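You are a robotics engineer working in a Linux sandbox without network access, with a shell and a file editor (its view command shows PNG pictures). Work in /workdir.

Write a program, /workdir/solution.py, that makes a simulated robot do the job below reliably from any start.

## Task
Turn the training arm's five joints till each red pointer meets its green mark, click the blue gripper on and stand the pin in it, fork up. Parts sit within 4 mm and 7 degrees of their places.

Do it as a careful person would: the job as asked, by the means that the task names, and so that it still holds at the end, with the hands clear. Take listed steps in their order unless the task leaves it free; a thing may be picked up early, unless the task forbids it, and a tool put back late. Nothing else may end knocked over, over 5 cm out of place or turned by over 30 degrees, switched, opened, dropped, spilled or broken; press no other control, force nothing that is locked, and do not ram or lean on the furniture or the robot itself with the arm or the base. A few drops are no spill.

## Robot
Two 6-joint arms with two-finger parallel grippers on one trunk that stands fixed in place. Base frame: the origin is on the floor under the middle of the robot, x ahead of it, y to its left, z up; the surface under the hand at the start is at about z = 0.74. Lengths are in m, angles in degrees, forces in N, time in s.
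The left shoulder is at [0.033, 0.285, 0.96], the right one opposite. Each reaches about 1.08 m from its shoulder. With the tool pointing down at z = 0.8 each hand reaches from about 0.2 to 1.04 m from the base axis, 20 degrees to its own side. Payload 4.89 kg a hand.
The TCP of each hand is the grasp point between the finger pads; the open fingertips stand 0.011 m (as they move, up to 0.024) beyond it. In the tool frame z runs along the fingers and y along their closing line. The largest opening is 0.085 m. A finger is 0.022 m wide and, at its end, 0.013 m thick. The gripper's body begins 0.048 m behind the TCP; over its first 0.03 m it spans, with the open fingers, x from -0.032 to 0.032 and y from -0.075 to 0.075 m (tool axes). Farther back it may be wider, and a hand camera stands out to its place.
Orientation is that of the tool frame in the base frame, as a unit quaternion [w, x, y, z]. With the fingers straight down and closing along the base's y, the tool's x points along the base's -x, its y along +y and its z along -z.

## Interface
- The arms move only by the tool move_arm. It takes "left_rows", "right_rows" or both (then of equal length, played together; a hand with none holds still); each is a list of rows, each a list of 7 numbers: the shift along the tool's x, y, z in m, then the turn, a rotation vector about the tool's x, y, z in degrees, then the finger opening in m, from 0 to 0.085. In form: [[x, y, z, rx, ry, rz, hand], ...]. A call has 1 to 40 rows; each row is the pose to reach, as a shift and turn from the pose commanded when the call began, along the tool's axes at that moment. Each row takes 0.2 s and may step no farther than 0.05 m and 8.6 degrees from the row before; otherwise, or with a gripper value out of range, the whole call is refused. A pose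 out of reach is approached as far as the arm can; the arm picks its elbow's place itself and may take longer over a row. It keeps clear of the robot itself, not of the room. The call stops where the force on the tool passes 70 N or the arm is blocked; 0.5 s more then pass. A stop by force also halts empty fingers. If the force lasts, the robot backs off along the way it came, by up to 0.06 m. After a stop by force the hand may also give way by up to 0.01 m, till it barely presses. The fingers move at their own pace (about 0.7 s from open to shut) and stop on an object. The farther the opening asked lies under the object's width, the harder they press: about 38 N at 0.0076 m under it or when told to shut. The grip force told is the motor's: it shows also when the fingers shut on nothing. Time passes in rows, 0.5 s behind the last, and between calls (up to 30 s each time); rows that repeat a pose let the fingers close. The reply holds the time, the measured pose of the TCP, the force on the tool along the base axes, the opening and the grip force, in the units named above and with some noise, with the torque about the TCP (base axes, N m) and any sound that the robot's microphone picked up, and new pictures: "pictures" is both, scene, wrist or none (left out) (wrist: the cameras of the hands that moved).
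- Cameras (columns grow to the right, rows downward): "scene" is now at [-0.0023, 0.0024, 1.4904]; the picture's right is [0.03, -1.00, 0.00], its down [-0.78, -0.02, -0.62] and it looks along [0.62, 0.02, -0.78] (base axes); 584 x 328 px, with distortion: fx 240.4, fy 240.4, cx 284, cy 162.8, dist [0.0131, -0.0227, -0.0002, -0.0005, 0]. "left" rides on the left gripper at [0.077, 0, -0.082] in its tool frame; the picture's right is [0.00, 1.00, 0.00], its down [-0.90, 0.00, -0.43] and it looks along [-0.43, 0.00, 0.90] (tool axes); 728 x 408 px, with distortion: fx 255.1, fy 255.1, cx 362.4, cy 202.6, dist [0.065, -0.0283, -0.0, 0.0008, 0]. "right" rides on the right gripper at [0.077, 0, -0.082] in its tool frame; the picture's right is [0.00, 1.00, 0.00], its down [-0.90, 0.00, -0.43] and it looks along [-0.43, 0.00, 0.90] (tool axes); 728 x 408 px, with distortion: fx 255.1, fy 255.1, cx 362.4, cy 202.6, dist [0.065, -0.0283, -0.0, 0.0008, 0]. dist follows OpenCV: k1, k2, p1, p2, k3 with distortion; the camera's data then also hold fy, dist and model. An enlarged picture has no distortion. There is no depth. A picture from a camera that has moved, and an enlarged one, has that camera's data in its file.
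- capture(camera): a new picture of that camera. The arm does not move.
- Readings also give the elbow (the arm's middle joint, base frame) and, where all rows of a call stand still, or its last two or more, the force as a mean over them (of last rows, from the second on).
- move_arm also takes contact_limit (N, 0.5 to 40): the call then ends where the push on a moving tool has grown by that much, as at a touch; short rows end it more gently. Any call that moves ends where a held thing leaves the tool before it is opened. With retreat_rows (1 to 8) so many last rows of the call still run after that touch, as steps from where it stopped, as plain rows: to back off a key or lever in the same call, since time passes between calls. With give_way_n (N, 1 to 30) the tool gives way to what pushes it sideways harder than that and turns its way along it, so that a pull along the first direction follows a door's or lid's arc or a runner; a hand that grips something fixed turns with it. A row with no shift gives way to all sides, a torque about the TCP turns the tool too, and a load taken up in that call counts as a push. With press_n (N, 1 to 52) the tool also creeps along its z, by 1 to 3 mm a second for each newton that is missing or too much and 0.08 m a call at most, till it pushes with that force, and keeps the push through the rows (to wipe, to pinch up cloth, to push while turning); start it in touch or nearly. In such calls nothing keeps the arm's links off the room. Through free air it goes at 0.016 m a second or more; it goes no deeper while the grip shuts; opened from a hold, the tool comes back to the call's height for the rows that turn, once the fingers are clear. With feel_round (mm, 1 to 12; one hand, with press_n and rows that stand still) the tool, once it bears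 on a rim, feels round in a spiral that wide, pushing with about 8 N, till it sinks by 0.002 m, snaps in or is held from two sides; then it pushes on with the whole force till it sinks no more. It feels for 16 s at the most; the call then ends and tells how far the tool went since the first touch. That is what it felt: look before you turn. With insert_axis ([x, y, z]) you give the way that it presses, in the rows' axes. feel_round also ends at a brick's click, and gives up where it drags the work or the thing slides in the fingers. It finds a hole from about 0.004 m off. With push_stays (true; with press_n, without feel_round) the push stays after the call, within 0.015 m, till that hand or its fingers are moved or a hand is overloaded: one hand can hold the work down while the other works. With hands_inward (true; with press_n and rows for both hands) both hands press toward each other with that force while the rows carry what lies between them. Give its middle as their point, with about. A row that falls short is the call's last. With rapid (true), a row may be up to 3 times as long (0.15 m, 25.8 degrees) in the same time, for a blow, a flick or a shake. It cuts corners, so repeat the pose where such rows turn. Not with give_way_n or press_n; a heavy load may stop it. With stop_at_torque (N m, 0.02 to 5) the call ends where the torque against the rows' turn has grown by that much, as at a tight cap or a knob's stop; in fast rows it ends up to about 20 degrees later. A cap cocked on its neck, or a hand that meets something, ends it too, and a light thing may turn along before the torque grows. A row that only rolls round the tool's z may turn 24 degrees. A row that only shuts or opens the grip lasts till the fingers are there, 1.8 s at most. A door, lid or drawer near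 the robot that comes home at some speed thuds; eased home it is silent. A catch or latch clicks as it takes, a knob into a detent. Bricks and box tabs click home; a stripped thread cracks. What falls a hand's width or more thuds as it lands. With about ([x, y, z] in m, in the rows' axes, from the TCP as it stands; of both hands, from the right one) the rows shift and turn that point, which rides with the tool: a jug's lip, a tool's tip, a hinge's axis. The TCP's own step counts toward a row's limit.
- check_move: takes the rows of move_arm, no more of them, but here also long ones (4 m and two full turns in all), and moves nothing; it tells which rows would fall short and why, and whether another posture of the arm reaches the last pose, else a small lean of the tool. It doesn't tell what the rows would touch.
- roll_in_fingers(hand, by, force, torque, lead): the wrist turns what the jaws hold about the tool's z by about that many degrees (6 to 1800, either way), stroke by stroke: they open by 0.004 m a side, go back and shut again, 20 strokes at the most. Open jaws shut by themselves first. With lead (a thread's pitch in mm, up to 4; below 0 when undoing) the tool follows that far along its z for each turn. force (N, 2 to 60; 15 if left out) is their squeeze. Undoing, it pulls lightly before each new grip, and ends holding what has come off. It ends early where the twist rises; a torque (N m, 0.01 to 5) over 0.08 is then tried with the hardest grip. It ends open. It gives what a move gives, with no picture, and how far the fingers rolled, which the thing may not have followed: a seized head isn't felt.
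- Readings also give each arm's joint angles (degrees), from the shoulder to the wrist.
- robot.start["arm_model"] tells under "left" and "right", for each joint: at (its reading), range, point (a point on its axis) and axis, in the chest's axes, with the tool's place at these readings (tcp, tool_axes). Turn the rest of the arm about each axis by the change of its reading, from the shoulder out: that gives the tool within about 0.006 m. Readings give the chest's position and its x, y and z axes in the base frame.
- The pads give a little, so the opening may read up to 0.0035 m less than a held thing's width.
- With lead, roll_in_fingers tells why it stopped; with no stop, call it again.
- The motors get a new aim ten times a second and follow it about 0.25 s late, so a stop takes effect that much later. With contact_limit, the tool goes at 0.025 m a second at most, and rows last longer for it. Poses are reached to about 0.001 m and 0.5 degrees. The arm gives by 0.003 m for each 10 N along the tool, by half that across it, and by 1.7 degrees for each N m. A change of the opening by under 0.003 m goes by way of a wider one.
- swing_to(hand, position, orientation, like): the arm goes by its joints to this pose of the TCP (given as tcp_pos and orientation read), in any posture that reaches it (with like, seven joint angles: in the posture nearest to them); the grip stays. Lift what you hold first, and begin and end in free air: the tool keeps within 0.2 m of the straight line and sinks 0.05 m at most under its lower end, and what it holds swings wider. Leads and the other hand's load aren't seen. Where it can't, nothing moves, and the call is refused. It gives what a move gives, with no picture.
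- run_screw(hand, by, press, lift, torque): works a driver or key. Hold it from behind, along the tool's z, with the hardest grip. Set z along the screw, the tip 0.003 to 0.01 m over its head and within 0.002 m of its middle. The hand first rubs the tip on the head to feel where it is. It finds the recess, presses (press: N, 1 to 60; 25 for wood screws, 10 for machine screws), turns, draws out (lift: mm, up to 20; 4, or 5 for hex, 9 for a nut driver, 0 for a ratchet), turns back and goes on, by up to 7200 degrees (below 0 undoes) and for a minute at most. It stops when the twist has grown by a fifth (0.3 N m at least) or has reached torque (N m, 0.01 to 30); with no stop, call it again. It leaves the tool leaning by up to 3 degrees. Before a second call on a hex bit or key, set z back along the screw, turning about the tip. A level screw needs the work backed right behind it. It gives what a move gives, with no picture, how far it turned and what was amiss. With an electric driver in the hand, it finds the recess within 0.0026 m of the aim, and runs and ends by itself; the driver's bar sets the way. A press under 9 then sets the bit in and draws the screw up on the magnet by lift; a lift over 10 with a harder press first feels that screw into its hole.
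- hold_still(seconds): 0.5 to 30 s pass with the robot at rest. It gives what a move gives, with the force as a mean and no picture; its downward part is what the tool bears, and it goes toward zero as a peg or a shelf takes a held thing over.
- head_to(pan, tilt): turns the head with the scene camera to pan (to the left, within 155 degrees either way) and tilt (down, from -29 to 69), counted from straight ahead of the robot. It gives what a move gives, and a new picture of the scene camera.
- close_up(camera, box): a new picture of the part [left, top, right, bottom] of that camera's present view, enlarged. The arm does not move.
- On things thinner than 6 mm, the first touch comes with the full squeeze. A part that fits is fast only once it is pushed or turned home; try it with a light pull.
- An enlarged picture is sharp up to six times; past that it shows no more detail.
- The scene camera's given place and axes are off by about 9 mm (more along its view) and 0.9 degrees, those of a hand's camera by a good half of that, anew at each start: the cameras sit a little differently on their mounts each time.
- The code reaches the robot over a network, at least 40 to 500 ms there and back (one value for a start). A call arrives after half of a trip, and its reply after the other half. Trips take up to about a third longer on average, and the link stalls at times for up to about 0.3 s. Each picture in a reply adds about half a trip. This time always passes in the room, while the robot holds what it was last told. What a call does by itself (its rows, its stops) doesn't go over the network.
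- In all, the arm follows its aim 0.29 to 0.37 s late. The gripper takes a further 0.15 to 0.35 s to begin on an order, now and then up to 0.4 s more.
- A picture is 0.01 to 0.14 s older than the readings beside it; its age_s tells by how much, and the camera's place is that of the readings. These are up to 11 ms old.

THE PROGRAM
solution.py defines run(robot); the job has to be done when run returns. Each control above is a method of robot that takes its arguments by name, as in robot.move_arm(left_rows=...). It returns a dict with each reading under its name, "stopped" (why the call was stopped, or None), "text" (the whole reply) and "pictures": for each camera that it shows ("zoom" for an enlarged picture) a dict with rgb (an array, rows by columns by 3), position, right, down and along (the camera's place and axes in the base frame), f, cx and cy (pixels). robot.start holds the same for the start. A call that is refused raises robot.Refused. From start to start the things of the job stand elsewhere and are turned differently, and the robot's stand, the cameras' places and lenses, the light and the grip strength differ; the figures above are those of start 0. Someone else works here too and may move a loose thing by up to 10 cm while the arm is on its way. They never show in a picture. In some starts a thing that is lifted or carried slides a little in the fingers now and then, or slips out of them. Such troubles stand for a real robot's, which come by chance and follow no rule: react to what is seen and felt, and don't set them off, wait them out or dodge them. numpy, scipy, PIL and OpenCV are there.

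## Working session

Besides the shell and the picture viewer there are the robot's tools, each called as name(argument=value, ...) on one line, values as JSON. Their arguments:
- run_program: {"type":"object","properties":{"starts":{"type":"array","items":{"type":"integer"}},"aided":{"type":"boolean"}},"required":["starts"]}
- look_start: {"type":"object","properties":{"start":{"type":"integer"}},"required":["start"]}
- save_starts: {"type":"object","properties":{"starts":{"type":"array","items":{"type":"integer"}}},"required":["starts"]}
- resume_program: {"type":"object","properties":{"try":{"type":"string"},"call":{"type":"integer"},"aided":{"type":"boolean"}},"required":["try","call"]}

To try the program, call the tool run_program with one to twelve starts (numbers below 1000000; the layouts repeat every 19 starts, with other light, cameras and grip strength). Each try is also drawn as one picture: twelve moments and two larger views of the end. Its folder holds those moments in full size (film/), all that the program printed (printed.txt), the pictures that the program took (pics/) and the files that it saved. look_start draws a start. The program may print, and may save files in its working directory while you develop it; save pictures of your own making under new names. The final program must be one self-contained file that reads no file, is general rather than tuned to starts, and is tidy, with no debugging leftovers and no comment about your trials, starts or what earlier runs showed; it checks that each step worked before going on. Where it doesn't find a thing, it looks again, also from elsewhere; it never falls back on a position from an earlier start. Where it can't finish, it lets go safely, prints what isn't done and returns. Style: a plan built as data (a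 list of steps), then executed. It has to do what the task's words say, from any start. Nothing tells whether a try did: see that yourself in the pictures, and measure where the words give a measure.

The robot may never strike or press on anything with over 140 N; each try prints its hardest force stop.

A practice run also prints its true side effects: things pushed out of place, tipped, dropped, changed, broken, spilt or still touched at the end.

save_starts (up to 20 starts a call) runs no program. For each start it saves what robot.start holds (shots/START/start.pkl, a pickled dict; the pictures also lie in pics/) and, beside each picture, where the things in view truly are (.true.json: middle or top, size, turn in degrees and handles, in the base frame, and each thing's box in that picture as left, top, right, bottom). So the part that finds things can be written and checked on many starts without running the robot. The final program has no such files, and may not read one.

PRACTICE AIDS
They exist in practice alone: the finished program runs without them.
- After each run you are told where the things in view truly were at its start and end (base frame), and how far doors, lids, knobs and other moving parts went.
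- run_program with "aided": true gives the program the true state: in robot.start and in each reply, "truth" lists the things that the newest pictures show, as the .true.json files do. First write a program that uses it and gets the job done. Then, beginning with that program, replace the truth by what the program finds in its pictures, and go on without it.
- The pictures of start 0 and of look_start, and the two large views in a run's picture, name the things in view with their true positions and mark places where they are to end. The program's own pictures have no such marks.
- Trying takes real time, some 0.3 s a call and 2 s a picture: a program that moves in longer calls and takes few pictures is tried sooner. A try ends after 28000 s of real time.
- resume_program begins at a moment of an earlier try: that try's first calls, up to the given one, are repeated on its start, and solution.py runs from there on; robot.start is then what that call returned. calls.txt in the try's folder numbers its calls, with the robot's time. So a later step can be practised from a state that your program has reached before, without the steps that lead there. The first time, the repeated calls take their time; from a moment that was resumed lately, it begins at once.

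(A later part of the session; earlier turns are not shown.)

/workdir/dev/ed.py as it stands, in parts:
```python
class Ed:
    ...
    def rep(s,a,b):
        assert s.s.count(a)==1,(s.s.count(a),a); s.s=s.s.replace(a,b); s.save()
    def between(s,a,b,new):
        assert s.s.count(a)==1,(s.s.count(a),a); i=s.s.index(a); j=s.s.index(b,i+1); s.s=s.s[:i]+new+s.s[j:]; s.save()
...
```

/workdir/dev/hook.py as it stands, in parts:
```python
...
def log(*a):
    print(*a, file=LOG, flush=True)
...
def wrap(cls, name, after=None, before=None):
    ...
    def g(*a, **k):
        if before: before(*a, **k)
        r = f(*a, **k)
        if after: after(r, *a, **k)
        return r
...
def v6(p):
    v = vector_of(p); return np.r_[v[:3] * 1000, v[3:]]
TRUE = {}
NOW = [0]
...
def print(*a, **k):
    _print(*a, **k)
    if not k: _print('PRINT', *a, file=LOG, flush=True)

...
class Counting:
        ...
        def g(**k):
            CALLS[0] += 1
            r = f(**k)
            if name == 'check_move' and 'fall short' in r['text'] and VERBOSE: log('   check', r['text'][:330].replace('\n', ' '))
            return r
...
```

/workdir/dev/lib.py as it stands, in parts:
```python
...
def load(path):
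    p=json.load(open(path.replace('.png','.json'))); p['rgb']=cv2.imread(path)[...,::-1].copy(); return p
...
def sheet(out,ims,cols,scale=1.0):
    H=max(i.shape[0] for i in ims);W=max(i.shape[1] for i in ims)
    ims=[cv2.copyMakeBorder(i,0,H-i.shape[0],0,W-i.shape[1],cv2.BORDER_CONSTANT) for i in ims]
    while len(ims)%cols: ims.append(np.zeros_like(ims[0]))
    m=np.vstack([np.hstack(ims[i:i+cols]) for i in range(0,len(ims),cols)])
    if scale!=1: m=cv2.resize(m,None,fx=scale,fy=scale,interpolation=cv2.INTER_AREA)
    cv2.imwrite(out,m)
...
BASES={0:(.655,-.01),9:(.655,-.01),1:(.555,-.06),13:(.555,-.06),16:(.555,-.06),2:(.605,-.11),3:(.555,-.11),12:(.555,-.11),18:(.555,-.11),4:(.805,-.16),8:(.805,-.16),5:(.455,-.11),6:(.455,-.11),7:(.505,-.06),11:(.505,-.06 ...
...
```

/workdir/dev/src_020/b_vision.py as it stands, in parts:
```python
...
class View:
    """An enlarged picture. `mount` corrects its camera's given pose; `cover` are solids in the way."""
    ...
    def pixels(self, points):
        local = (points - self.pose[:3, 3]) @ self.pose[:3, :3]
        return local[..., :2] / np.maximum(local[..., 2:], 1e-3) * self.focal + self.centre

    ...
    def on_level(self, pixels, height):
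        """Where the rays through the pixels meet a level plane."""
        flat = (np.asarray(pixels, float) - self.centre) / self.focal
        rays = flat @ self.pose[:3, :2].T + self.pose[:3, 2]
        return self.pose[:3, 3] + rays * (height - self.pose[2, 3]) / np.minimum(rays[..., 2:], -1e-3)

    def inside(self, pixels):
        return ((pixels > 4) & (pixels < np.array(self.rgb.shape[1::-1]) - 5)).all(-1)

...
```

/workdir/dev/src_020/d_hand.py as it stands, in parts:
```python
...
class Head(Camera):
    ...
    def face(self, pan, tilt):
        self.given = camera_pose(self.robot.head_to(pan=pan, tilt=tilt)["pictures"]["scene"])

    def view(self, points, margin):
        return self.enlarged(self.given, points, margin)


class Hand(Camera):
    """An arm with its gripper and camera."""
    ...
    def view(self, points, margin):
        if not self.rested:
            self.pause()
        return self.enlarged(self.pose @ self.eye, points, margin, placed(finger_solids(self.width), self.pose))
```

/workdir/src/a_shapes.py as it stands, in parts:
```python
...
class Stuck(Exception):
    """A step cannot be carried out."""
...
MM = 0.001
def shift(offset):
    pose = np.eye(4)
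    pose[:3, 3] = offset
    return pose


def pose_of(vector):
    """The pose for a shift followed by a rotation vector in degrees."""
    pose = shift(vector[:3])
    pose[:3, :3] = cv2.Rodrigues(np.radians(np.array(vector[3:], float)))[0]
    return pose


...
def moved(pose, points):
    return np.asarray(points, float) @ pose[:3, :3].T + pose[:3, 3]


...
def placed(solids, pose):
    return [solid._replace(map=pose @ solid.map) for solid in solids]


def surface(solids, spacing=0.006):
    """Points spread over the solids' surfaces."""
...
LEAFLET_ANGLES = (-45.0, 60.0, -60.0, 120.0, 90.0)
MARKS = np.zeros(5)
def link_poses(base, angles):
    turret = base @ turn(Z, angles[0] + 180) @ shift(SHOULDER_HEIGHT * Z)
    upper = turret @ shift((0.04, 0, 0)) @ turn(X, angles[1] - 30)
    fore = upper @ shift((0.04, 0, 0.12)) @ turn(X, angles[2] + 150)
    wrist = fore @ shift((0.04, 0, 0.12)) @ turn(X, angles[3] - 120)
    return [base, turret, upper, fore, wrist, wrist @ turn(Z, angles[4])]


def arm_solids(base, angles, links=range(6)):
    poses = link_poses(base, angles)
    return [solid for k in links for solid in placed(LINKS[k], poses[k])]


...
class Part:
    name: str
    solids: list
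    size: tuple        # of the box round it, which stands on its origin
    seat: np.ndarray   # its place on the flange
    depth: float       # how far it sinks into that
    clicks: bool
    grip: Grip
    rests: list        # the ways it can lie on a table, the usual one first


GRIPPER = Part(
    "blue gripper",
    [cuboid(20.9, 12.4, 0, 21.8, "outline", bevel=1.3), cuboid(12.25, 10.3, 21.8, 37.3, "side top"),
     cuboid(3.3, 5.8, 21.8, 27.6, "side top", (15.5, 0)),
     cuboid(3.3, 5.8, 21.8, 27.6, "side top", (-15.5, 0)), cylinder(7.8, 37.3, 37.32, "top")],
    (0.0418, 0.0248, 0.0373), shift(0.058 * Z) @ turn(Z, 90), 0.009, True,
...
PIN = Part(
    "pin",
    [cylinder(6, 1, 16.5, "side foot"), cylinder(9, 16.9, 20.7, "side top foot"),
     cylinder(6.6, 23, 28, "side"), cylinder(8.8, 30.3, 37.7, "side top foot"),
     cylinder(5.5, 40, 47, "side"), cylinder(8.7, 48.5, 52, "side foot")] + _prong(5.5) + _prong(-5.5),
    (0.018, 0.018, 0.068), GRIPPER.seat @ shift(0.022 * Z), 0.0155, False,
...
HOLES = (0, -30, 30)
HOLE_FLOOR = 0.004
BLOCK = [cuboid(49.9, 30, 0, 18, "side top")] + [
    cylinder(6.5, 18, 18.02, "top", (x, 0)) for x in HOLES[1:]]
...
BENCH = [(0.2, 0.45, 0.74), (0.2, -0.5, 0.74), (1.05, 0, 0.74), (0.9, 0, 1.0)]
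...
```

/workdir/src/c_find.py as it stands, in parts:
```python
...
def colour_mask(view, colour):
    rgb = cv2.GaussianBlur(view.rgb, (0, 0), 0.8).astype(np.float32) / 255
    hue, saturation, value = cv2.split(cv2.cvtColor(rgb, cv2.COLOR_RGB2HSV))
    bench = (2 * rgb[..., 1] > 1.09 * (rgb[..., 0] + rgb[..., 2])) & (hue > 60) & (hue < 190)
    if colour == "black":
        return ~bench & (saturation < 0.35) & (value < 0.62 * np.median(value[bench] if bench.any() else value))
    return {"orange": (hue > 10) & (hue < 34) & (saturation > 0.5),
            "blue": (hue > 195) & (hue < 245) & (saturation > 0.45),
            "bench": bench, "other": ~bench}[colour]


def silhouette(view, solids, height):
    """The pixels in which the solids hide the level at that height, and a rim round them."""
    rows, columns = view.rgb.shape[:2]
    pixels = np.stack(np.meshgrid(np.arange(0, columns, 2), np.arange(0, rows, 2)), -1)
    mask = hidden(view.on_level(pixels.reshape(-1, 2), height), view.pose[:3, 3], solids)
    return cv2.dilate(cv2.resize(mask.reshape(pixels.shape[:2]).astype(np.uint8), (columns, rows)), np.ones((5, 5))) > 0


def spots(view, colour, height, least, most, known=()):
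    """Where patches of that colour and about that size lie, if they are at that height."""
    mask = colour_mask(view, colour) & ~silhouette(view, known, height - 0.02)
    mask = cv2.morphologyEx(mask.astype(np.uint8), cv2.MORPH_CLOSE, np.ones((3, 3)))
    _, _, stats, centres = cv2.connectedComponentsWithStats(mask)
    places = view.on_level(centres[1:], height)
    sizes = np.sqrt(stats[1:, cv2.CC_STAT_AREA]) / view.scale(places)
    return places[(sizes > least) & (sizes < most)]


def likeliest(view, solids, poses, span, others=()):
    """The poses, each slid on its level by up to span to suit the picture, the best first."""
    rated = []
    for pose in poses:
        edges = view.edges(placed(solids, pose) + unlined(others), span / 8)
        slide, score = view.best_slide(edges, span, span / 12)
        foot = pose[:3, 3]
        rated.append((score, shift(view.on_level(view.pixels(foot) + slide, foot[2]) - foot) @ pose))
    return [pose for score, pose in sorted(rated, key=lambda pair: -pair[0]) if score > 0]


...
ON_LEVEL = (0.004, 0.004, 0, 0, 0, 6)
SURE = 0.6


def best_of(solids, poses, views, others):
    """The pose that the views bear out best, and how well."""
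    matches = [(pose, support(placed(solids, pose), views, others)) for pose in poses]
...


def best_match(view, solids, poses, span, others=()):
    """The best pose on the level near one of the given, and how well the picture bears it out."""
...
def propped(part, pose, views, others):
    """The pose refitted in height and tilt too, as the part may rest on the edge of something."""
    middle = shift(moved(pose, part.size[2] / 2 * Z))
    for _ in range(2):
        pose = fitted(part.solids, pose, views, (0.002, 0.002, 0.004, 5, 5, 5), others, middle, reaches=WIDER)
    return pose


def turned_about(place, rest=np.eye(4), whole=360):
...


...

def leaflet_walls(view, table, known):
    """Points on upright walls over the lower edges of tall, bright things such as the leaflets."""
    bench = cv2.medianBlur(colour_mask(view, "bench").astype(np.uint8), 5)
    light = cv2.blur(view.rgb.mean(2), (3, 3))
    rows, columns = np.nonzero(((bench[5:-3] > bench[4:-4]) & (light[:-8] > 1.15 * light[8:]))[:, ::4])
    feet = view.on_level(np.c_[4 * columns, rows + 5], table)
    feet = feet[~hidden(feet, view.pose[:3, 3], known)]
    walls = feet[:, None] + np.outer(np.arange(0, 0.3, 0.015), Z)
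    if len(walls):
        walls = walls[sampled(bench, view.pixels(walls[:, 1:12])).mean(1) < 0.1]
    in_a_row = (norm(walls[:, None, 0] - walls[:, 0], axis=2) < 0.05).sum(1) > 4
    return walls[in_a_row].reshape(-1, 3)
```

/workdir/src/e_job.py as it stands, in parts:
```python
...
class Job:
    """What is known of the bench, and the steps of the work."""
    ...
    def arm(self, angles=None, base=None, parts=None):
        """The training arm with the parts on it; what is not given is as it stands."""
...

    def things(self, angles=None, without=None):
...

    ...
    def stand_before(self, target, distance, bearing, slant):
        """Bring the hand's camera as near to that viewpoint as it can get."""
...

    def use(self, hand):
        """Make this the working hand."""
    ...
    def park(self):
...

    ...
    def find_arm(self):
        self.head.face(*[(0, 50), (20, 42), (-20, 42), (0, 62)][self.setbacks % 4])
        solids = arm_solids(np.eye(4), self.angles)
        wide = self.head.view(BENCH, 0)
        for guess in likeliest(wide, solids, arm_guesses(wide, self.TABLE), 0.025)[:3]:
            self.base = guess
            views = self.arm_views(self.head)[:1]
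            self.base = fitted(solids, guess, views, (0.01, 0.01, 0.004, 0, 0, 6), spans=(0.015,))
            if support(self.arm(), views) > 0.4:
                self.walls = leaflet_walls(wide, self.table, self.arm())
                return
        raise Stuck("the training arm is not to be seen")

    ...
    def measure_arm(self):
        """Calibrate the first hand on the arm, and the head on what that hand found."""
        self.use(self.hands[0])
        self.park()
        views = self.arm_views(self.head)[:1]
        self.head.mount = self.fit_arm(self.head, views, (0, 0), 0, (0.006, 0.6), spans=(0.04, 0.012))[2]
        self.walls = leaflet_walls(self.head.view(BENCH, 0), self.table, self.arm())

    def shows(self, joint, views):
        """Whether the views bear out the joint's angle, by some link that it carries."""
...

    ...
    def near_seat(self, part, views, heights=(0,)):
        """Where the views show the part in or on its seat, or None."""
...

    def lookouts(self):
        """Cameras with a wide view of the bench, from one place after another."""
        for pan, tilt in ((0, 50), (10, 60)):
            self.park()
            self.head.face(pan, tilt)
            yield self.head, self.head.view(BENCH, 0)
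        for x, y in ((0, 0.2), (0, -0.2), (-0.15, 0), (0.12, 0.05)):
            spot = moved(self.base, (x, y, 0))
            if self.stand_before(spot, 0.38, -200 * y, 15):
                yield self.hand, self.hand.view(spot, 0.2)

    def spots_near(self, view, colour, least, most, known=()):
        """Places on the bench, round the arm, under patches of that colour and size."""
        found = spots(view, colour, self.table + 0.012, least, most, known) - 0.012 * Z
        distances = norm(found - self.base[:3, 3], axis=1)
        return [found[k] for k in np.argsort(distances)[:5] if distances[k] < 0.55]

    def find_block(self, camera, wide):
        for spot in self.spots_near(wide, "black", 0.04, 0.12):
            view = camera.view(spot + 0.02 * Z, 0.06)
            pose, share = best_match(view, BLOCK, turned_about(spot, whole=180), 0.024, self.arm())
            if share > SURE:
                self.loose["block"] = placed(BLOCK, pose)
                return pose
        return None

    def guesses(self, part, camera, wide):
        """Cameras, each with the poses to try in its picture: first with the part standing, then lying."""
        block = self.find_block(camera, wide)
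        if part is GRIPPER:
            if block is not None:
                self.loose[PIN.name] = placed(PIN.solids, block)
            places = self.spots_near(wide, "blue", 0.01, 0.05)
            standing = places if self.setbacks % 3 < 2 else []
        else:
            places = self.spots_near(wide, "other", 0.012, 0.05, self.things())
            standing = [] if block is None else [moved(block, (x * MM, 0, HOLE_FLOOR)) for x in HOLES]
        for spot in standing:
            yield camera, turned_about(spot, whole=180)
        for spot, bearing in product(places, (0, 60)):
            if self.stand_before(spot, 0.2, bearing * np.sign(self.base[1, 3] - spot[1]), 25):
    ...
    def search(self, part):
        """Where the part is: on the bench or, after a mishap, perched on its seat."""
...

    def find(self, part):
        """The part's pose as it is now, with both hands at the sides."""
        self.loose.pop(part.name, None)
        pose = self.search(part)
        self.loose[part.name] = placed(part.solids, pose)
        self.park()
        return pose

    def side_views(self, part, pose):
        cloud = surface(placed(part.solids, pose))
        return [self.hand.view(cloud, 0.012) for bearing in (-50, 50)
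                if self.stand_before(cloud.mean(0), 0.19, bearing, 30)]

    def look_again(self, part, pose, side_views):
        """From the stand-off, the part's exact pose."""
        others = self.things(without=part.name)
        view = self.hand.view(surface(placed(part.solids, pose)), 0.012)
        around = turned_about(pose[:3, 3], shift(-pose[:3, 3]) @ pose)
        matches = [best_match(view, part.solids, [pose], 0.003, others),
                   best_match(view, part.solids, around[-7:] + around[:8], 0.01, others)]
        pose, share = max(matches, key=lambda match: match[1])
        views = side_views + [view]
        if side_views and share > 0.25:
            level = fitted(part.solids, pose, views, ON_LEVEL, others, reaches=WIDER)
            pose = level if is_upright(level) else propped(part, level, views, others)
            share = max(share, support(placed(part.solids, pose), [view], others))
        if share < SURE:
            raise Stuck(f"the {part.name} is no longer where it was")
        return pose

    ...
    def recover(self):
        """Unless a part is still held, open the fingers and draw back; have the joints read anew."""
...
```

```bash
cd /workdir && head -32 runs/021_start13/log.txt | cut -c1-120; ls runs/021_start13/pics | head -30 | tr '\n' ' '; grep "^[0-9]" /tmp/drop.txt | tail -n +15 | cut -c1-150 | sed 's/NOVIEW([^)]*)//g'
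```

```text
== 1 read the joints t 0 cpu 1 call 339
near seat blue gripper [-0.84  0.33 -0.41  0.24  0.08  0.41]
near seat blue gripper [-0.84  0.33 -0.41  0.24  0.08  0.41]
angles [ 0.43  0.11 -0.21  0.62  0.47] offset 0.6 support [0.53 0.5  0.43 0.62 0.44 0.43] 1 0 1
== 2 stand the pin in the gripper t 562.7 cpu 3 call 345
match 3 15 [441.31 218.49 738.5    0.     0.   102.96] 0.95 2
match 12 15 [440.97 215.07 742.5    0.     0.   168.49] 0.12 3
match 12 15 [446.22 191.12 742.5    0.     0.    36.27] 0.09 4
match 12 15 [433.51 249.38 742.5    0.     0.    -1.11] 0.11 5
match 3 15 [441.5  218.38 738.5    0.     0.   102.97] 0.92 6
match 12 15 [424.29 226.   742.5    0.     0.    71.87] 0.09 7
match 12 15 [446.   191.11 742.5    0.     0.    -0.5 ] 0.08 8
match 12 15 [431.22 248.58 742.5    0.     0.   168.34] 0.11 9
match 3 15 [ 618.98 -161.36  738.5     0.      0.     -1.79] 0.42 10
match 3 15 [443.92 218.99 738.5    0.     0.   103.13] 0.55 11
match 3 15 [908.17 160.82 738.5    0.     0.    71.99] 0.30 12
match 12 60 [ 601.13 -180.67  738.5     0.      0.    -23.93] 0.10 13
match 3 15 [575.9   42.27 738.5    0.     0.    85.01] 0.29 14
match 3 15 [ 873.39 -240.45  738.5     0.      0.      6.81] 0.55 15
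match 12 60 [606.83  47.85 738.5    0.     0.    12.  ] 0.00 16
match 12 60 [611.05  38.7  738.5    0.     0.    11.5 ] 0.08 17
match 12 60 [ 298.85 -120.41  738.5     0.      0.     24.  ] 0.05 18
match 12 60 [ 281.26 -106.85  747.5    89.93    5.15    7.2 ] 0.21 19
match 3 15 [636.65  41.43 738.5    0.     0.    94.36] 0.07 20
match 3 15 [ 654.61 -258.76  738.5     0.      0.     36.  ] 0.00 21
match 3 15 [598.   141.46 738.5    0.     0.    24.39] 0.06 22
match 3 15 [264.53 -41.44 738.5    0.     0.    93.46] 0.21 23
match 3 15 [440.7  218.65 738.5    0.     0.   103.02] 0.94 24
match 12 15 [440.1  219.61 742.5    0.     0.    11.39] 0.12 25
match 12 15 [434.67 173.34 742.5    0.     0.   155.4 ] 0.12 26
match 12 15 [431.59 247.53 742.5    0.     0.   120.01] 0.07 27
match 3 15 [ 898.13 -252.33  738.5     0.      0.    155.65] 0.36 28
1003_zoom.json 1003_zoom.png 1007_zoom.json 1007_zoom.png 1008_zoom.json 1008_zoom.png 1009_zoom.json 1009_zoom.png 1010_zoom.json 1010_zoom.png 1011_zoom.json 1011_zoom.png 1012_zoom.json 1012_zoom.png 1013_zoom.json 1013_zoom.png 1014_zoom.json 1014_zoom.png 1015_zoom.json 1015_zoom.png 1019_zoom.json 1019_zoom.png 1020_zoom.json 1020_zoom.png 1021_zoom.json 1021_zoom.png 1027_zoom.json 1027_zoom.png 1028_zoom.json 1028_zoom.png 14 14 pin 1 [-0.16  0.03] axis [ 0.6 -0.8  0. ] True r30/68 ASIDE[ 0.5  -0.22]0 r30/18 >60| rows 432 164s
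16 16 pin 1 [-0.02  0.16] axis [-0.6  0.8  0. ] True l30/18 >60| rows 320 12s
17 17 pin 1 [-0.02  0.2 ] axis [-0.1 -1.   0. ] True l0/18 ASIDE[0.37 0.21]0 r30/18 >60| rows 508 100s
18 18 pin 1 [-0.15  0.19] axis [0.9 0.5 0. ] True l30/18 >60| rows 348 9s
15 15 pin 1 [-0.06  0.12] axis [ 0.9 -0.4  0. ] True r48/24 r45/18 ASIDE[ 0.49 -0.4 ]0 r48/24 l45/18 >45| rows 750 293s
20 1 blue gripper 1 [-0.04  0.15] axis [0.5 0.8 0. ] True l45/42 >45| r0/18 >0| rows 423 12s
21 2 blue gripper 1 [-0.15  0.02] axis [-0.3 -1.   0. ] True r45/42 >45| r0/18 >0| rows 396 15s
19 0 blue gripper 3 [-0.05 -0.11] axis [ 0.  0. -1.] False While trying to click the blue gripper on: there is no room to grip the blue gripper. rows 
23 4 blue gripper 2 [-0.09 -0.03] axis [-0.6 -0.8  0. ] True  r60/25 >30|  l0/18 >0| rows 452 22s
22 3 blue gripper 1 [-0.13 -0.14] axis [0.3 1.  0. ] True r15/42 ASIDE[ 0.45 -0.33]0 r45/42 >45| l0/18 >0| rows 621 94s
24 5 blue gripper 1 [-0.05 -0.13] axis [-0.4  0.9  0. ] True r30/42 ASIDE[ 0.36 -0.37]0 r15/42 >75| l30/18 >30| rows 634 85s
26 7 blue gripper 2 [-0.27  0.03] axis [ 0.4 -0.9  0. ] True r45/25 >45| r0/18 >0| rows 394 13s
27 8 blue gripper 1 [-0.14  0.04] axis [1.  0.3 0. ] True  l60/42 ASIDE[0.7  0.13]0 l15/42 >75| l0/18 >0| rows 684 76s
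28 9 blue gripper 3 [-0.11  0.  ] axis [ 0. -0. -1.] True r8/24 r60/42 ASIDE[ 0.54 -0.25]0 r8/24 r15/42 >75| r0/18 >0| rows 803 81s
25 6 blue gripper 2 [-0.16  0.02] axis [1. 0. 0.] True r8/24   l60/37 ASIDE[ 0.35 -0.34]0 r8/24 r45/42 >45| r
30 11 blue gripper 2 [-0.08 -0.17] axis [ 0.2 -1.   0. ] True r45/25 >45| r0/18 >0| rows 376 16s
29 10 blue gripper 2 [-0.   -0.17] axis [0.7 0.7 0. ] True r15/25 ASIDE[ 0.42 -0.35]-0 r0/25 >90| r0/18 >0| rows 519 116s
31 12 blue gripper 1 [-0.09  0.04] axis [-0.9  0.4  0. ] True r8/24 r30/42 ASIDE[ 0.46 -0.35]1 r8/24 r0/25 >0| l0/18 >0| rows 760 166s
32 13 blue gripper 2 [-0.15 -0.01] axis [ 0.9 -0.5  0. ] True  r30/37 ASIDE[ 0.53 -0.28]-0 r45/25 >45| r0/18 >0| rows 507 153s
33 14 blue gripper 1 [-0.12 -0.04] axis [-0.5  0.8  0. ] True r30/37 ASIDE[ 0.5  -0.26]0 r15/42 >75| r0/18 >0| rows 521 98s
34 15 blue gripper 1 [-0.23  0.1 ] axis [0.1 1.  0. ] True l45/42 >45| l0/18 >0| rows 422 18s
35 16 blue gripper 1 [-0.14  0.02] axis [ 0.6 -0.8  0. ] True r30/37 ASIDE[0.47 0.14]0 r45/42 >45| r0/18 >0| rows 614 145s
36 17 blue gripper 3 [-0.09 -0.19] axis [-0.  0. -1.] True r45/42 ASIDE[0.42 0.21]0 r30/42 >60| r0/18 >0| rows 626 178s
38 0 pin 1 [-0.18  0.14] axis [1.  0.2 0. ] True l30/18 >60| rows 316 20s
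39 1 pin 1 [-0.07  0.15] axis [-0.3  0.9  0. ] True r30/18 >60| rows 276 11s
37 18 blue gripper 3 [-0.11 -0.06] axis [ 0.  0. -1.] False While trying to click the blue gripper on: there is no room to grip the blue gripper. rows
40 2 pin 1 [-0.15  0.06] axis [0.9 0.4 0. ] True l60/18 ASIDE[0.5  0.12]0 l15/18 >75| rows 710 262s
41 3 pin 1 [-0.12  0.08] axis [ 0.5 -0.9  0. ] True r65/24 l45/18 ASIDE[ 0.42 -0.35]0 r65/24 r30/18 >60| rows 787 237s
42 4 pin 1 [-0.11  0.16] axis [-0.3 -0.9  0. ] True r30/68 ASIDE[ 0.7  -0.37]0 r30/18 >60| rows 442 90s
44 6 pin 1 [-0.11  0.06] axis [-0.4 -0.9  0. ] True r48/24 r30/18 ASIDE[ 0.35 -0.38]-0 r48/24 r15/18 >75| rows 625 335s
43 5 pin 1 [-0.12  0.08] axis [ 0.5 -0.8  0. ] False r48/24  l30/18 While trying to stand the pin in the gripper: there is no room
46 8 pin 1 [0.04 0.23] axis [-0.9  0.3  0. ] True r45/18 >45| rows 275 10s
45 7 pin 1 [-0.17  0.19] axis [ 0.4 -0.9  0. ] True l0/18 ASIDE[0.51 0.14]0 l30/18 >60| rows 484 204s
47 9 pin 1 [0.   0.11] axis [-1.  -0.1  0. ] True l30/68 ASIDE[0.56 0.29]0 l30/18 >60| rows 482 82s
49 11 pin 1 [-0.02  0.2 ] axis [-1.  -0.1  0. ] True l30/18 >60| rows 305 21s
48 10 pin 1 [-0.14  0.06] axis [0.8 0.5 0. ] True r40/24  l45/68 ASIDE[ 0.4  -0.38]-0 r40/24 r15/18 >75| rows 771 199s
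50 12 pin 1 [-0.13  0.1 ] axis [ 1.  -0.2  0. ] True r45/18 ASIDE[0.42 0.16]-0 r30/18 >60| rows 466 149s
51 13 pin 1 [-0.15  0.03] axis [0.2 1.  0. ] True l60/18 >30| rows 331 25s
52 14 pin 1 [-0.09  0.1 ] axis [1. 0. 0.] True l45/18 >45| rows 328 24s
54 16 pin 1 [-0.1   0.18] axis [ 0.9 -0.4  0. ] True l30/18 >60| rows 356 9s
55 17 pin 1 [-0.21  0.04] axis [0.1 1.  0. ] True l30/18 >60| rows 325 15s
56 18 pin 1 [-0.08  0.21] axis [-0.2 -1.   0. ] True r30/18 ASIDE[ 0.49 -0.35]-0 r15/18 >75| rows 423 119s
53 15 pin 1 [-0.13  0.01] axis [0.9 0.5 0. ] True l60/18 ASIDE[ 0.42 -0.4 ]0 r45/18 >45| rows 521 151s
```

```bash
cd /workdir && grep -n "close_up" runs/021_start13/calls.txt | sed -n 1,3p | cut -c1-160; python3 - <<'E'
exec(open('dev/lib.py').read())
import re
fs=sorted(glob.glob('runs/021_start13/pics/*_zoom.png'),key=lambda f:int(re.findall(r'(\d+)_zoom',f)[0]))
wide=[f for f in fs if load(f)['f']<560][:6]
print(len(fs),[(f[-13:],round(load(f)['f'])) for f in wide])
ims=[]
for f in wide:
    v=View(load(f),np.zeros(6)); im=v.rgb[...,::-1].copy(); p=v.pixels(np.array([0.881,0.072,0.749])); cv2.circle(im,tuple(int(x) for x in p),25,(0,0,255),1); ims.append(im)
sheet('/tmp/m.png',ims,2,0.9)
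E
```

```text
4:4 8.6 s close_up
5:5 9.4 s close_up
6:6 9.5 s close_up
385 [('/390_zoom.png', 376), ('/391_zoom.png', 480), ('/395_zoom.png', 384), ('/401_zoom.png', 326), ('/409_zoom.png', 381), ('/421_zoom.png', 383)]
```

View /tmp/m.png

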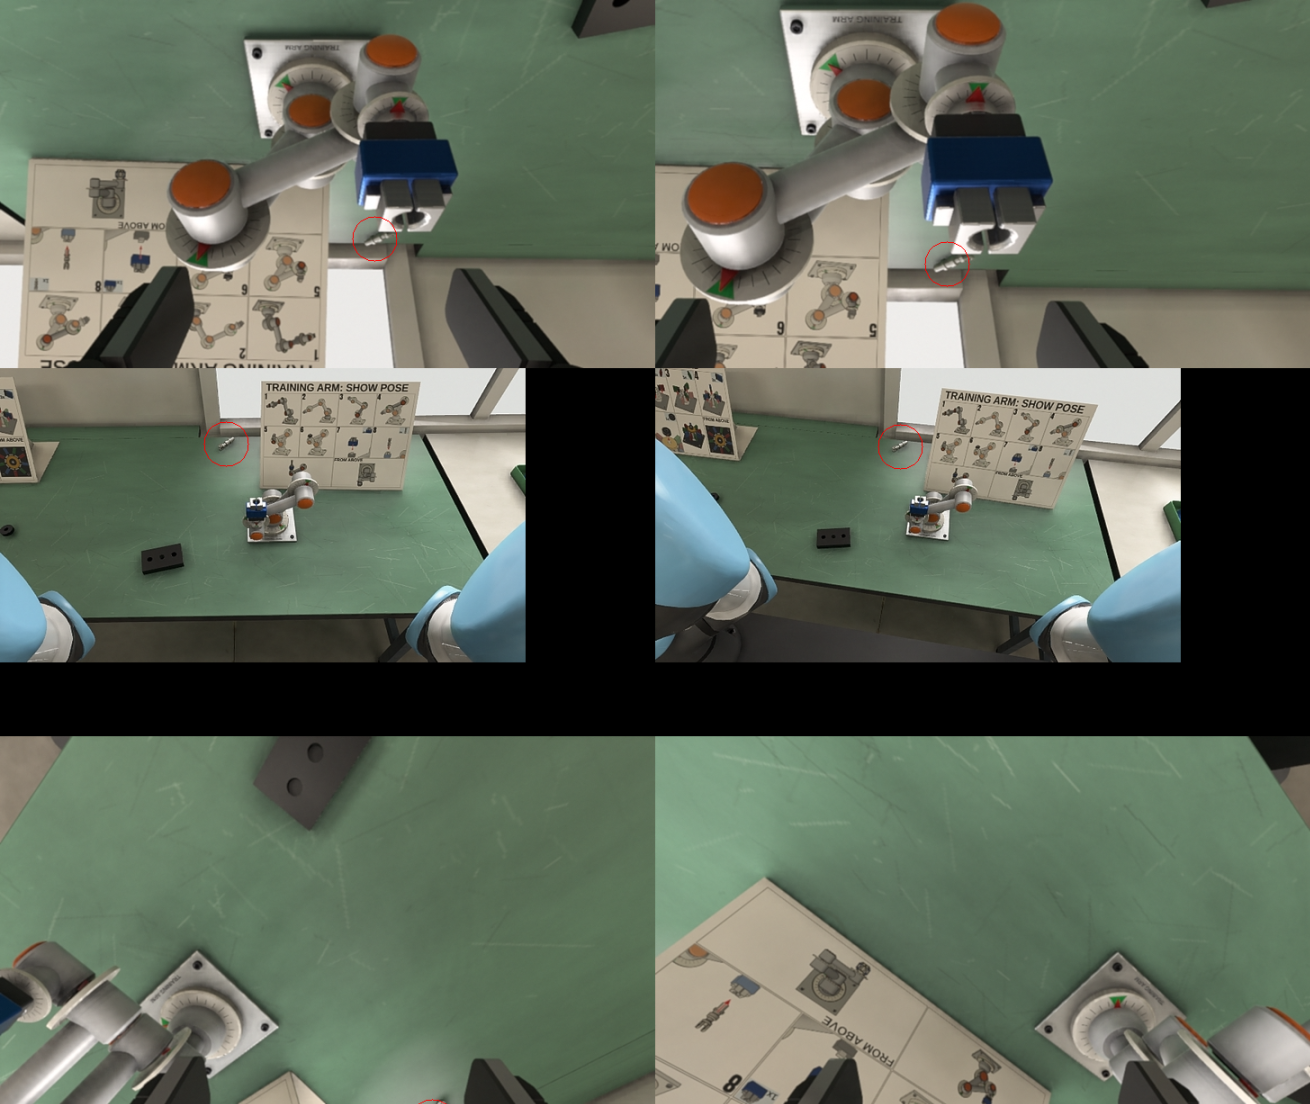

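```bash
cd /workdir && cat > /tmp/odd.py <<'E'
exec(open('dev/lib.py').read())
import re
def odd_mask(view, height):
    scale = view.scale(view.on_level(view.centre, height))
    ground = cv2.medianBlur(view.rgb, int(0.06 * scale) | 1).astype(np.float32)
    contrast = cv2.GaussianBlur(norm(view.rgb - ground, axis=2) / (ground.mean(2) + 20), (0, 0), 0.003 * scale)
    return (contrast > 0.2) & (ground[..., 1] > ground[..., [0, 2]].max(2)), ground
fs=sorted(glob.glob('runs/021_start13/pics/*_zoom.png'),key=lambda f:int(re.findall(r'(\d+)_zoom',f)[0]))
wide=[f for f in fs if load(f)['f']<450][1:7]
ims=[]
base=shift((.555,-.06,.74)); known=arm_solids(base,MARKS)+placed(GRIPPER.solids,link_poses(base,MARKS)[5]@GRIPPER.seat)
for f in wide:
    v=View(load(f),np.zeros(6)); im=v.rgb[...,::-1].copy(); m,g=odd_mask(v,0.75); m&=~silhouette(v,known,0.73)
    p=v.pixels(np.array([0.881,0.072,0.749])).astype(int)
    if v.inside(p): print(g[p[1],p[0]])
    im[m]=(0,0,255)
    _, _, stats, centres = cv2.connectedComponentsWithStats(m.astype(np.uint8))
    places = v.on_level(centres[1:], .75); sizes = np.sqrt(stats[1:, cv2.CC_STAT_AREA]) / v.scale(places)
    for c,s in zip(centres[1:],sizes):
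        if 0.012<s<0.06: cv2.circle(im,tuple(int(x) for x in c),20,(0,255,255),1); cv2.putText(im,'%.0f'%(s*1000),tuple(int(x)+14 for x in c),0,.5,(0,255,255))
    ims.append(im)
sheet('/tmp/m.png',ims,2,0.8)
E
python3 /tmp/odd.py
```

```text
[ 93. 105.  91.]
[ 99. 109.  96.]
[74. 85. 72.]
```

View /tmp/m.png

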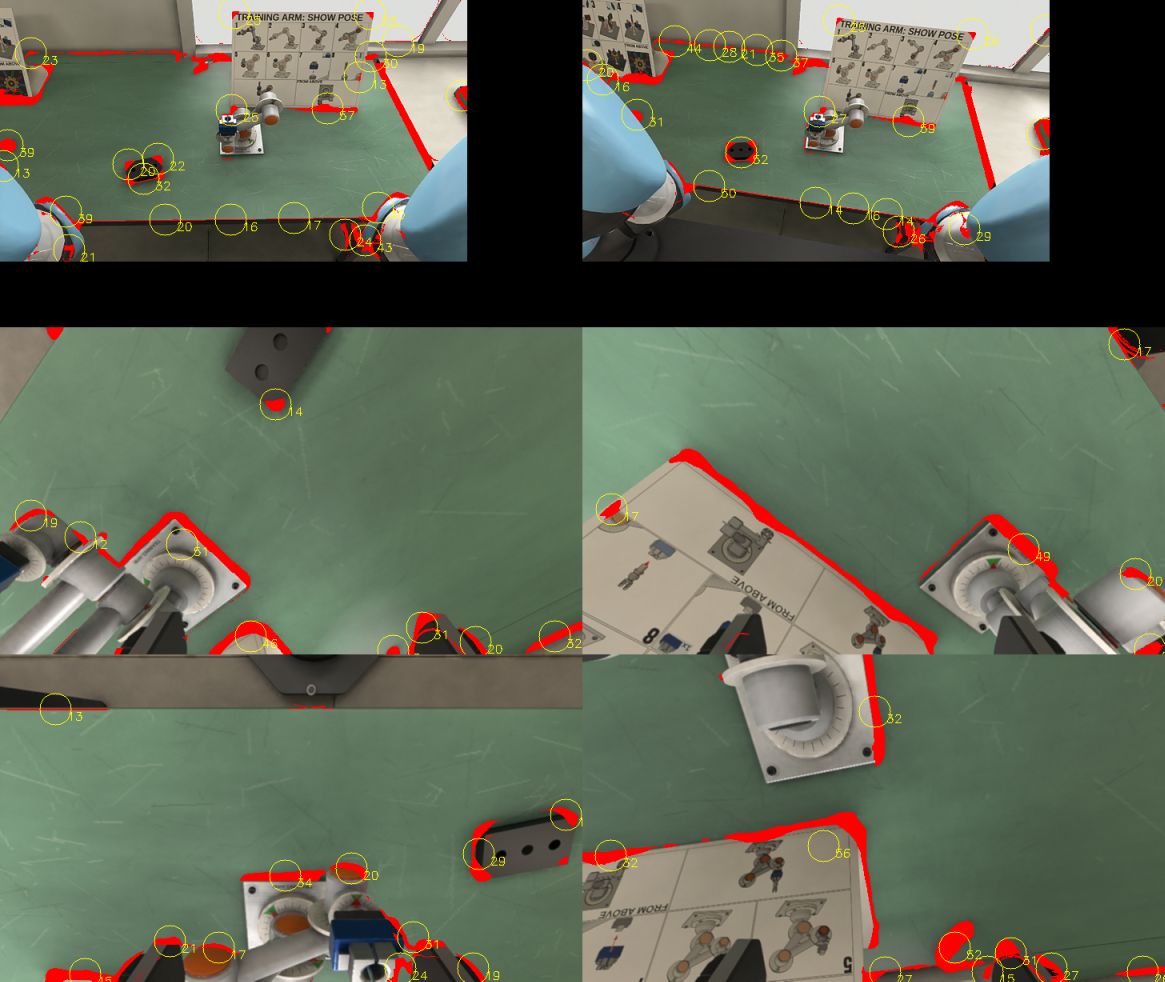

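```bash
cd /workdir && cat > /tmp/odd.py <<'E'
exec(open('dev/lib.py').read())
import re
def specks(view, height, known):
    """Places on a level where something small and rich in corners lies amid the green of the bench, the clearest first."""
    span = int(0.03 * view.scale(view.on_level(view.centre, height)))
    red, green, blue = cv2.split(view.soft)
    amid_green = cv2.blur((green > np.maximum(red, blue) + 3).astype(np.float32), (3 * span, 3 * span)) > 0.5
    free = ~silhouette(view, known + view.cover, height - 0.01)
    gx, gy = (cv2.Sobel(green, -1, *order) * free for order in ((1, 0), (0, 1)))
    xx, yy, xy = (cv2.GaussianBlur(product, (0, 0), span / 2) for product in (gx * gx, gy * gy, gx * gy))
    merit = (xx + yy - np.hypot(xx - yy, 2 * xy)) * amid_green * free
    rows, columns = np.nonzero((merit == cv2.dilate(merit, np.ones((2 * span, 2 * span)))) & (merit > 20))
    o=np.argsort(-merit[rows, columns])
    return np.c_[columns, rows][o], merit[rows,columns][o]
fs=sorted(glob.glob('runs/021_start13/pics/*_zoom.png'),key=lambda f:int(re.findall(r'(\d+)_zoom',f)[0]))
wide=[f for f in fs if load(f)['f']<450][1:7]
ims=[]
base=shift((.555,-.06,.74)); known=arm_solids(base,MARKS)+placed(GRIPPER.solids,link_poses(base,MARKS)[5]@GRIPPER.seat)+placed(BLOCK,pose_of([.4413,.2185,.74,0,0,103]))
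for f in wide:
    v=View(load(f),np.zeros(6)); im=v.rgb[...,::-1].copy()
    for c,s in zip(*specks(v,.75,known)):
        cv2.circle(im,tuple(int(x) for x in c),15,(0,255,255),1); cv2.putText(im,'%.0f'%(s),tuple(int(x)+14 for x in c),0,.5,(0,255,255))
    ims.append(im)
sheet('/tmp/m.png',ims,2,0.8)
E
python3 /tmp/odd.py
```

```text
(no output)
```

View /tmp/m.png

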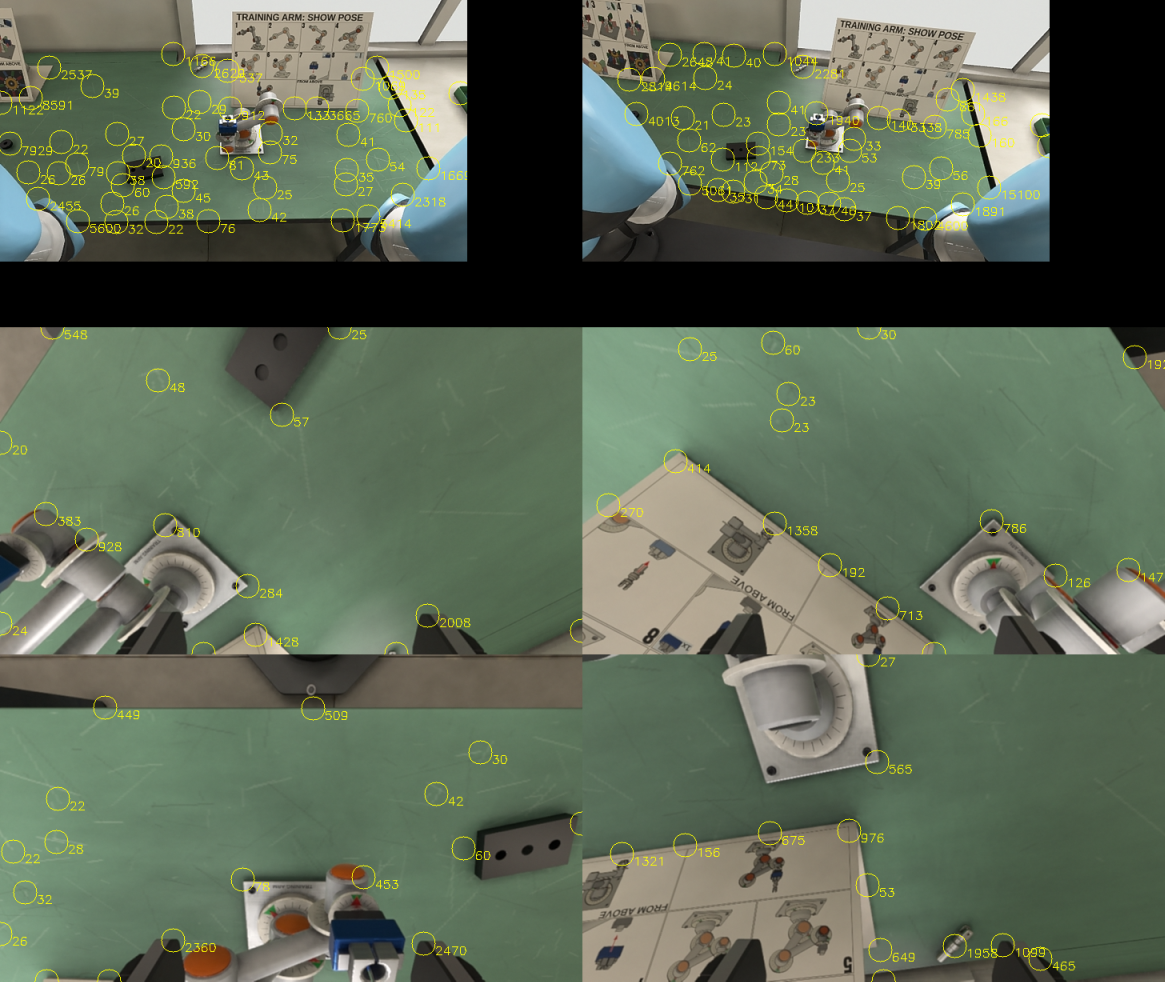

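```bash
cd /workdir && python3 - <<'E'
exec(open('/workdir/dev/ed.py').read())
e=Ed('src/c_find.py')
e.rep('''            "blue": (hue > 195) & (hue < 245) & (saturation > 0.45),
            "bench": bench, "other": ~bench}[colour]''','''            "blue": (hue > 195) & (hue < 245) & (saturation > 0.45), "bench": bench}[colour]''')
e.between('def spots(view','    mask = cv2.morph','''def spots(view, colour, height, least, most):
    """Where patches of that colour and about that size lie, if they are at that height."""
    mask = colour_mask(view, colour)
''')
e.rep('''    mask = colour_mask(view, colour)
    mask = cv2.morphologyEx(mask.astype(np.uint8),''','''    mask = cv2.morphologyEx(colour_mask(view, colour).astype(np.uint8),''')
e.rep('''def likeliest(''','''def specks(view, height, known):
    """Places on a level where something small and full of corners lies amid the green, the loneliest first."""
    span = int(0.03 * view.scale(view.on_level(view.centre, height)))
    red, green, blue = cv2.split(view.soft)
    free = (~silhouette(view, known + view.cover, height - 0.01)).astype(np.float32)
    window = (3 * span, 3 * span)
    share = cv2.blur(free * (green > np.maximum(red, blue) + 3), window) / (cv2.blur(free, window) + 0.02)
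    gx, gy = (cv2.Sobel(green, -1, *order) * free for order in ((1, 0), (0, 1)))
    xx, yy, xy = (cv2.GaussianBlur(term, (0, 0), span / 2) for term in (gx * gx, gy * gy, gx * gy))
    corners = (xx + yy - np.hypot(xx - yy, 2 * xy)) * free * (share > 0.5)
    rows, columns = np.nonzero((corners == cv2.dilate(corners, np.ones((2 * span, 2 * span)))) & (corners > 150))
    return view.on_level(np.c_[columns, rows][np.argsort(-share[rows, columns])], height)


def likeliest(''')
e.rep('''def leaflet_walls(view, table, known):
    """Points on upright walls over the lower edges of tall, bright things such as the leaflets."""
    bench = cv2.medianBlur(colour_mask(view, "bench").astype(np.uint8), 5)
''','''def leaflet_walls(view, bench, table, known):
    """Points on upright walls over and behind the lower edges of tall, bright things such as the leaflets."""
''')
e.rep('''    return walls[in_a_row].reshape(-1, 3)
''','''    behind = [walls[in_a_row][::3, ::2] + depth * X for depth in (0.06, 0.12, 0.18)]
    return np.vstack([wall.reshape(-1, 3) for wall in [walls[in_a_row]] + behind])


def surroundings(view, base, known):
    """Points on the leaflets and on a wall along the far edge of the bench."""
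    bench, table = cv2.medianBlur(colour_mask(view, "bench").astype(np.uint8), 5), base[2, 3]
    far_edge = view.on_level(np.c_[np.arange(bench.shape[1]), bench.argmax(0)][bench.any(0)], table)
    far = max(np.percentile(far_edge[:, 0], 70) if len(far_edge) else 0, base[0, 3] + 0.3) - 0.01
    back_wall = list(product([far], np.arange(-0.7, 0.9, 0.03), table + np.arange(0, 0.6, 0.03)))
    return np.vstack([leaflet_walls(view, bench, table, known), back_wall])
''')
e=Ed('src/e_job.py')
e.rep("leaflet_walls(wide, self.table, self.arm())","surroundings(wide, self.base, self.arm())")
e.rep("leaflet_walls(self.head.view(BENCH, 0), self.table, self.arm())","surroundings(self.head.view(BENCH, 0), self.base, self.arm())")
e.between('''    def lookouts(self):''','''    def find(self, part):''','''    def lookouts(self):
        """Cameras with a wide view of the bench, from one place after another."""
        for pan, tilt, aside in ((0, 50, 0), (10, 60, 0), (25, 45, 0.45)):
            self.park()
            self.head.face(pan, tilt)
            yield self.head, self.head.view(BENCH + aside * Y, 0)
        for x, y in ((0, 0.2), (0, -0.2), (-0.15, 0), (0.12, 0.05)):
            spot = moved(self.base, (x, y, 0))
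            if self.stand_before(spot, 0.38, -200 * y, 15):
                yield self.hand, self.hand.view(spot, 0.2)

    def on_bench(self, places):
        """Those of the places that are not far from the training arm, set down on the bench."""
        return [np.r_[place[:2], self.table] for place in places if norm(place - self.base[:3, 3]) < 0.8]

    def patches(self, view, colour, least, most):
        """Places under patches of that colour and size, the nearest to the arm first."""
        found = self.on_bench(spots(view, colour, self.table + 0.012, least, most))
        return sorted(found, key=lambda place: norm(place - self.base[:3, 3]))[:4]

    def find_block(self, camera, wide):
        for spot in self.patches(wide, "black", 0.04, 0.12):
            view = camera.view(spot + 0.02 * Z, 0.06)
            pose, share = best_match(view, BLOCK, turned_about(spot, whole=180), 0.024, self.arm())
            if share > SURE:
                self.loose["block"] = placed(BLOCK, pose)
                return pose
        return None

    def standing_at(self, part, camera, spot):
        view = camera.view(spot + 0.025 * Z, 0.04)
        pose, share = best_match(view, part.solids, turned_about(spot, whole=180), 0.012, self.things())
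        return pose if share > SURE else None

    def lying_at(self, part, camera, spot, span):
        """The part's likeliest pose near the spot, whichever way up it is, and how well it shows."""
        view, others = camera.view(spot + 0.02 * Z, 0.04 + span), self.things()
        poses = [pose for rest in part.rests for pose in turned_about(spot, rest)]
        pose, share = best_match(view, part.solids, poses, span, others)
        if camera is self.hand and FAINT < share < SURE:
            return best_of(part.solids, [propped(part, pose, [view], others)], [view], others)
        return pose, share

    def pin_suspects(self, camera, wide):
        """Places where something like the pin shows, the likeliest first."""
        places = self.on_bench(specks(wide, self.table + 0.009, self.things()))[:8]
        matches = sorted((self.lying_at(PIN, camera, spot, 0.026) for spot in places), key=lambda match: -match[1])
        return self.on_bench(PIN.middle(pose) for pose, share in matches[:3] if share > FAINT)

    def look_closely(self, part, spot):
        self.use(self.hands[int(spot[1] > 0.2)])
        for bearing in (0, 60 * np.sign(self.base[1, 3] - spot[1])):
            if self.stand_before(spot, 0.2, bearing, 25):
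                pose, share = self.lying_at(part, self.hand, spot, 0.012)
                if share > SURE:
                    return pose
        return None

    def sightings(self, part):
        """The part's pose, or None, from one look after another: on its seat, standing as usual, fallen over."""
        yield self.near_seat(part, self.views, np.linspace(0, part.depth, 4))
        for camera, wide in self.lookouts():
            block = self.find_block(camera, wide)
            if part is GRIPPER:
                if block is not None:
                    self.loose[PIN.name] = placed(PIN.solids, block)
                suspects = self.patches(wide, "blue", 0.01, 0.05)
                if self.setbacks % 3 < 2:
                    yield from (self.standing_at(part, camera, spot) for spot in suspects)
            else:
                if block is not None:
                    yield from (self.standing_at(part, camera, moved(block, (x * MM, 0, HOLE_FLOOR))) for x in HOLES)
                suspects = self.pin_suspects(camera, wide)
            yield from (self.look_closely(part, spot) for spot in suspects)

''')
e.rep('''        pose = self.search(part)
''','''        pose = next((pose for pose in self.sightings(part) if pose is not None), None)
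        if pose is None:
            raise Stuck(f"the {part.name} is not to be seen")
''')
e.rep("share > 0.25:","share > FAINT:")
e.rep("    def side_views(self, part, pose):\n        cloud = surface(placed(part.solids, pose))\n        return [self.hand.view(cloud, 0.012) for bearing in (-50, 50)\n                if self.stand_before(cloud.mean(0), 0.19, bearing, 30)]",
"    def side_views(self, part, pose):\n        return [self.hand.view(surface(placed(part.solids, pose)), 0.012) for bearing in (-50, 50)\n                if self.stand_before(part.middle(pose), 0.19, bearing, 30)]")
e=Ed('src/c_find.py')
e.rep("SURE = 0.6\n","FAINT, SURE = 0.28, 0.6   # shares of a thing's edges that show\n")
e.rep("    middle = shift(moved(pose, part.size[2] / 2 * Z))\n","    middle = shift(part.middle(pose))\n")
e=Ed('src/a_shapes.py')
e.rep("the usual one first\n","""the usual one first

    def middle(self, pose):
        return moved(pose, self.size[2] / 2 * Z)
""")
E
cat > dev/drops.py <<'E'

# ======================= test: let the part fall on the way, several times a try
DROPS = {'blue gripper': 2, 'pin': 3}
class Dropped(Exception): pass
RNG = [None]
_bring = Job.bring
def bring(j, targets, height):
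    h = j.hand; name = h.load[0].name
    if targets[0][2, 3] < 0.85 or not DROPS[name]: return _bring(j, targets, height)
    if RNG[0] is None: RNG[0] = np.random.default_rng(int(h.pose[0, 3] * 1e6))
    def follow(poses, **k):
        DROPS[name] -= 1
        n = RNG[0].integers(1, len(poses))
        Hand.follow(h, poses[:n], **k)
        log('DROP', name, n, 'of', len(poses), 'at', v6(h.pose @ h.load[1])[:3] - v6(j.base)[:3])
        h.opening = min(0.085, h.width + 0.01); h.load = None
        Hand.follow(h, poses[n:n + 4]); raise Dropped
    h.follow = follow
    try: return _bring(j, targets, height)
    finally: del h.follow
Job.bring = bring
_mount = Job.mount
def mount(j, part):
    try: _mount(j, part)
    except Dropped: j.recover()
Job.mount = mount
PLAN = [s._replace(runs=25) if s.runs == 12 else s for s in PLAN]
MOST_SETBACKS = 4
def found(r, j, part):
    t = TRUE.get({'pin': 'sample clevis pin'}.get(part.name, part.name), {})
    log('FOUND', part.name, (part.middle(r) * 1000).round(1), 'axis', r[:3, 2], 'true', t.get('centre'), 't', NOW[0])
wrap(Job, 'find', found)
wrap(Job, 'set_aside', lambda *a: log('SET ASIDE'))
wrap(Job, 'look_again', lambda r, j, part, *a: log('again', (part.middle(r) * 1000).round(1), 'axis', r[:3, 2]))
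E
python3 - <<'E'
exec(open('/workdir/dev/lib.py').read())
for n in range(0,19):
    p=glob.glob(f'/workdir/runs/*_start{n}/pics/*_zoom.png')
for n in (0,4,5,13):
    v=View(load(f'/workdir/shots/{n}/pics/000_scene.png'),np.zeros(6)); b=shift((*BASES[n],.74)); w=surroundings(v,b,arm_solids(b,LEAFLET_ANGLES)); print(n,len(w),w[-1,0]-b[0,3])
v=View(load('/workdir/runs/021_start13/pics/395_zoom.png'),np.zeros(6)); b=shift((*BASES[13],.74)); k=arm_solids(b,MARKS); w=surroundings(v,b,k); print(len(w),w[-1,0]-b[0,3]); print(specks(v,.749,k)[:8].round(2).tolist())
E
./build.sh dev/hook.py dev/drops.py
```

```text
0 2050 0.3602686825714527
4 2070 0.2899999999999999
5 3220 0.3730576985701411
13 2790 0.4193936228082237
3310 0.420694151653489
[[0.54, 0.63, 0.75], [0.64, -0.02, 0.75], [0.67, -0.44, 0.75], [0.88, 0.64, 0.75], [0.89, 0.07, 0.75], [0.46, 0.18, 0.75], [0.45, 0.25, 0.75], [0.3, -0.3, 0.75]]
1782 solution.py
```

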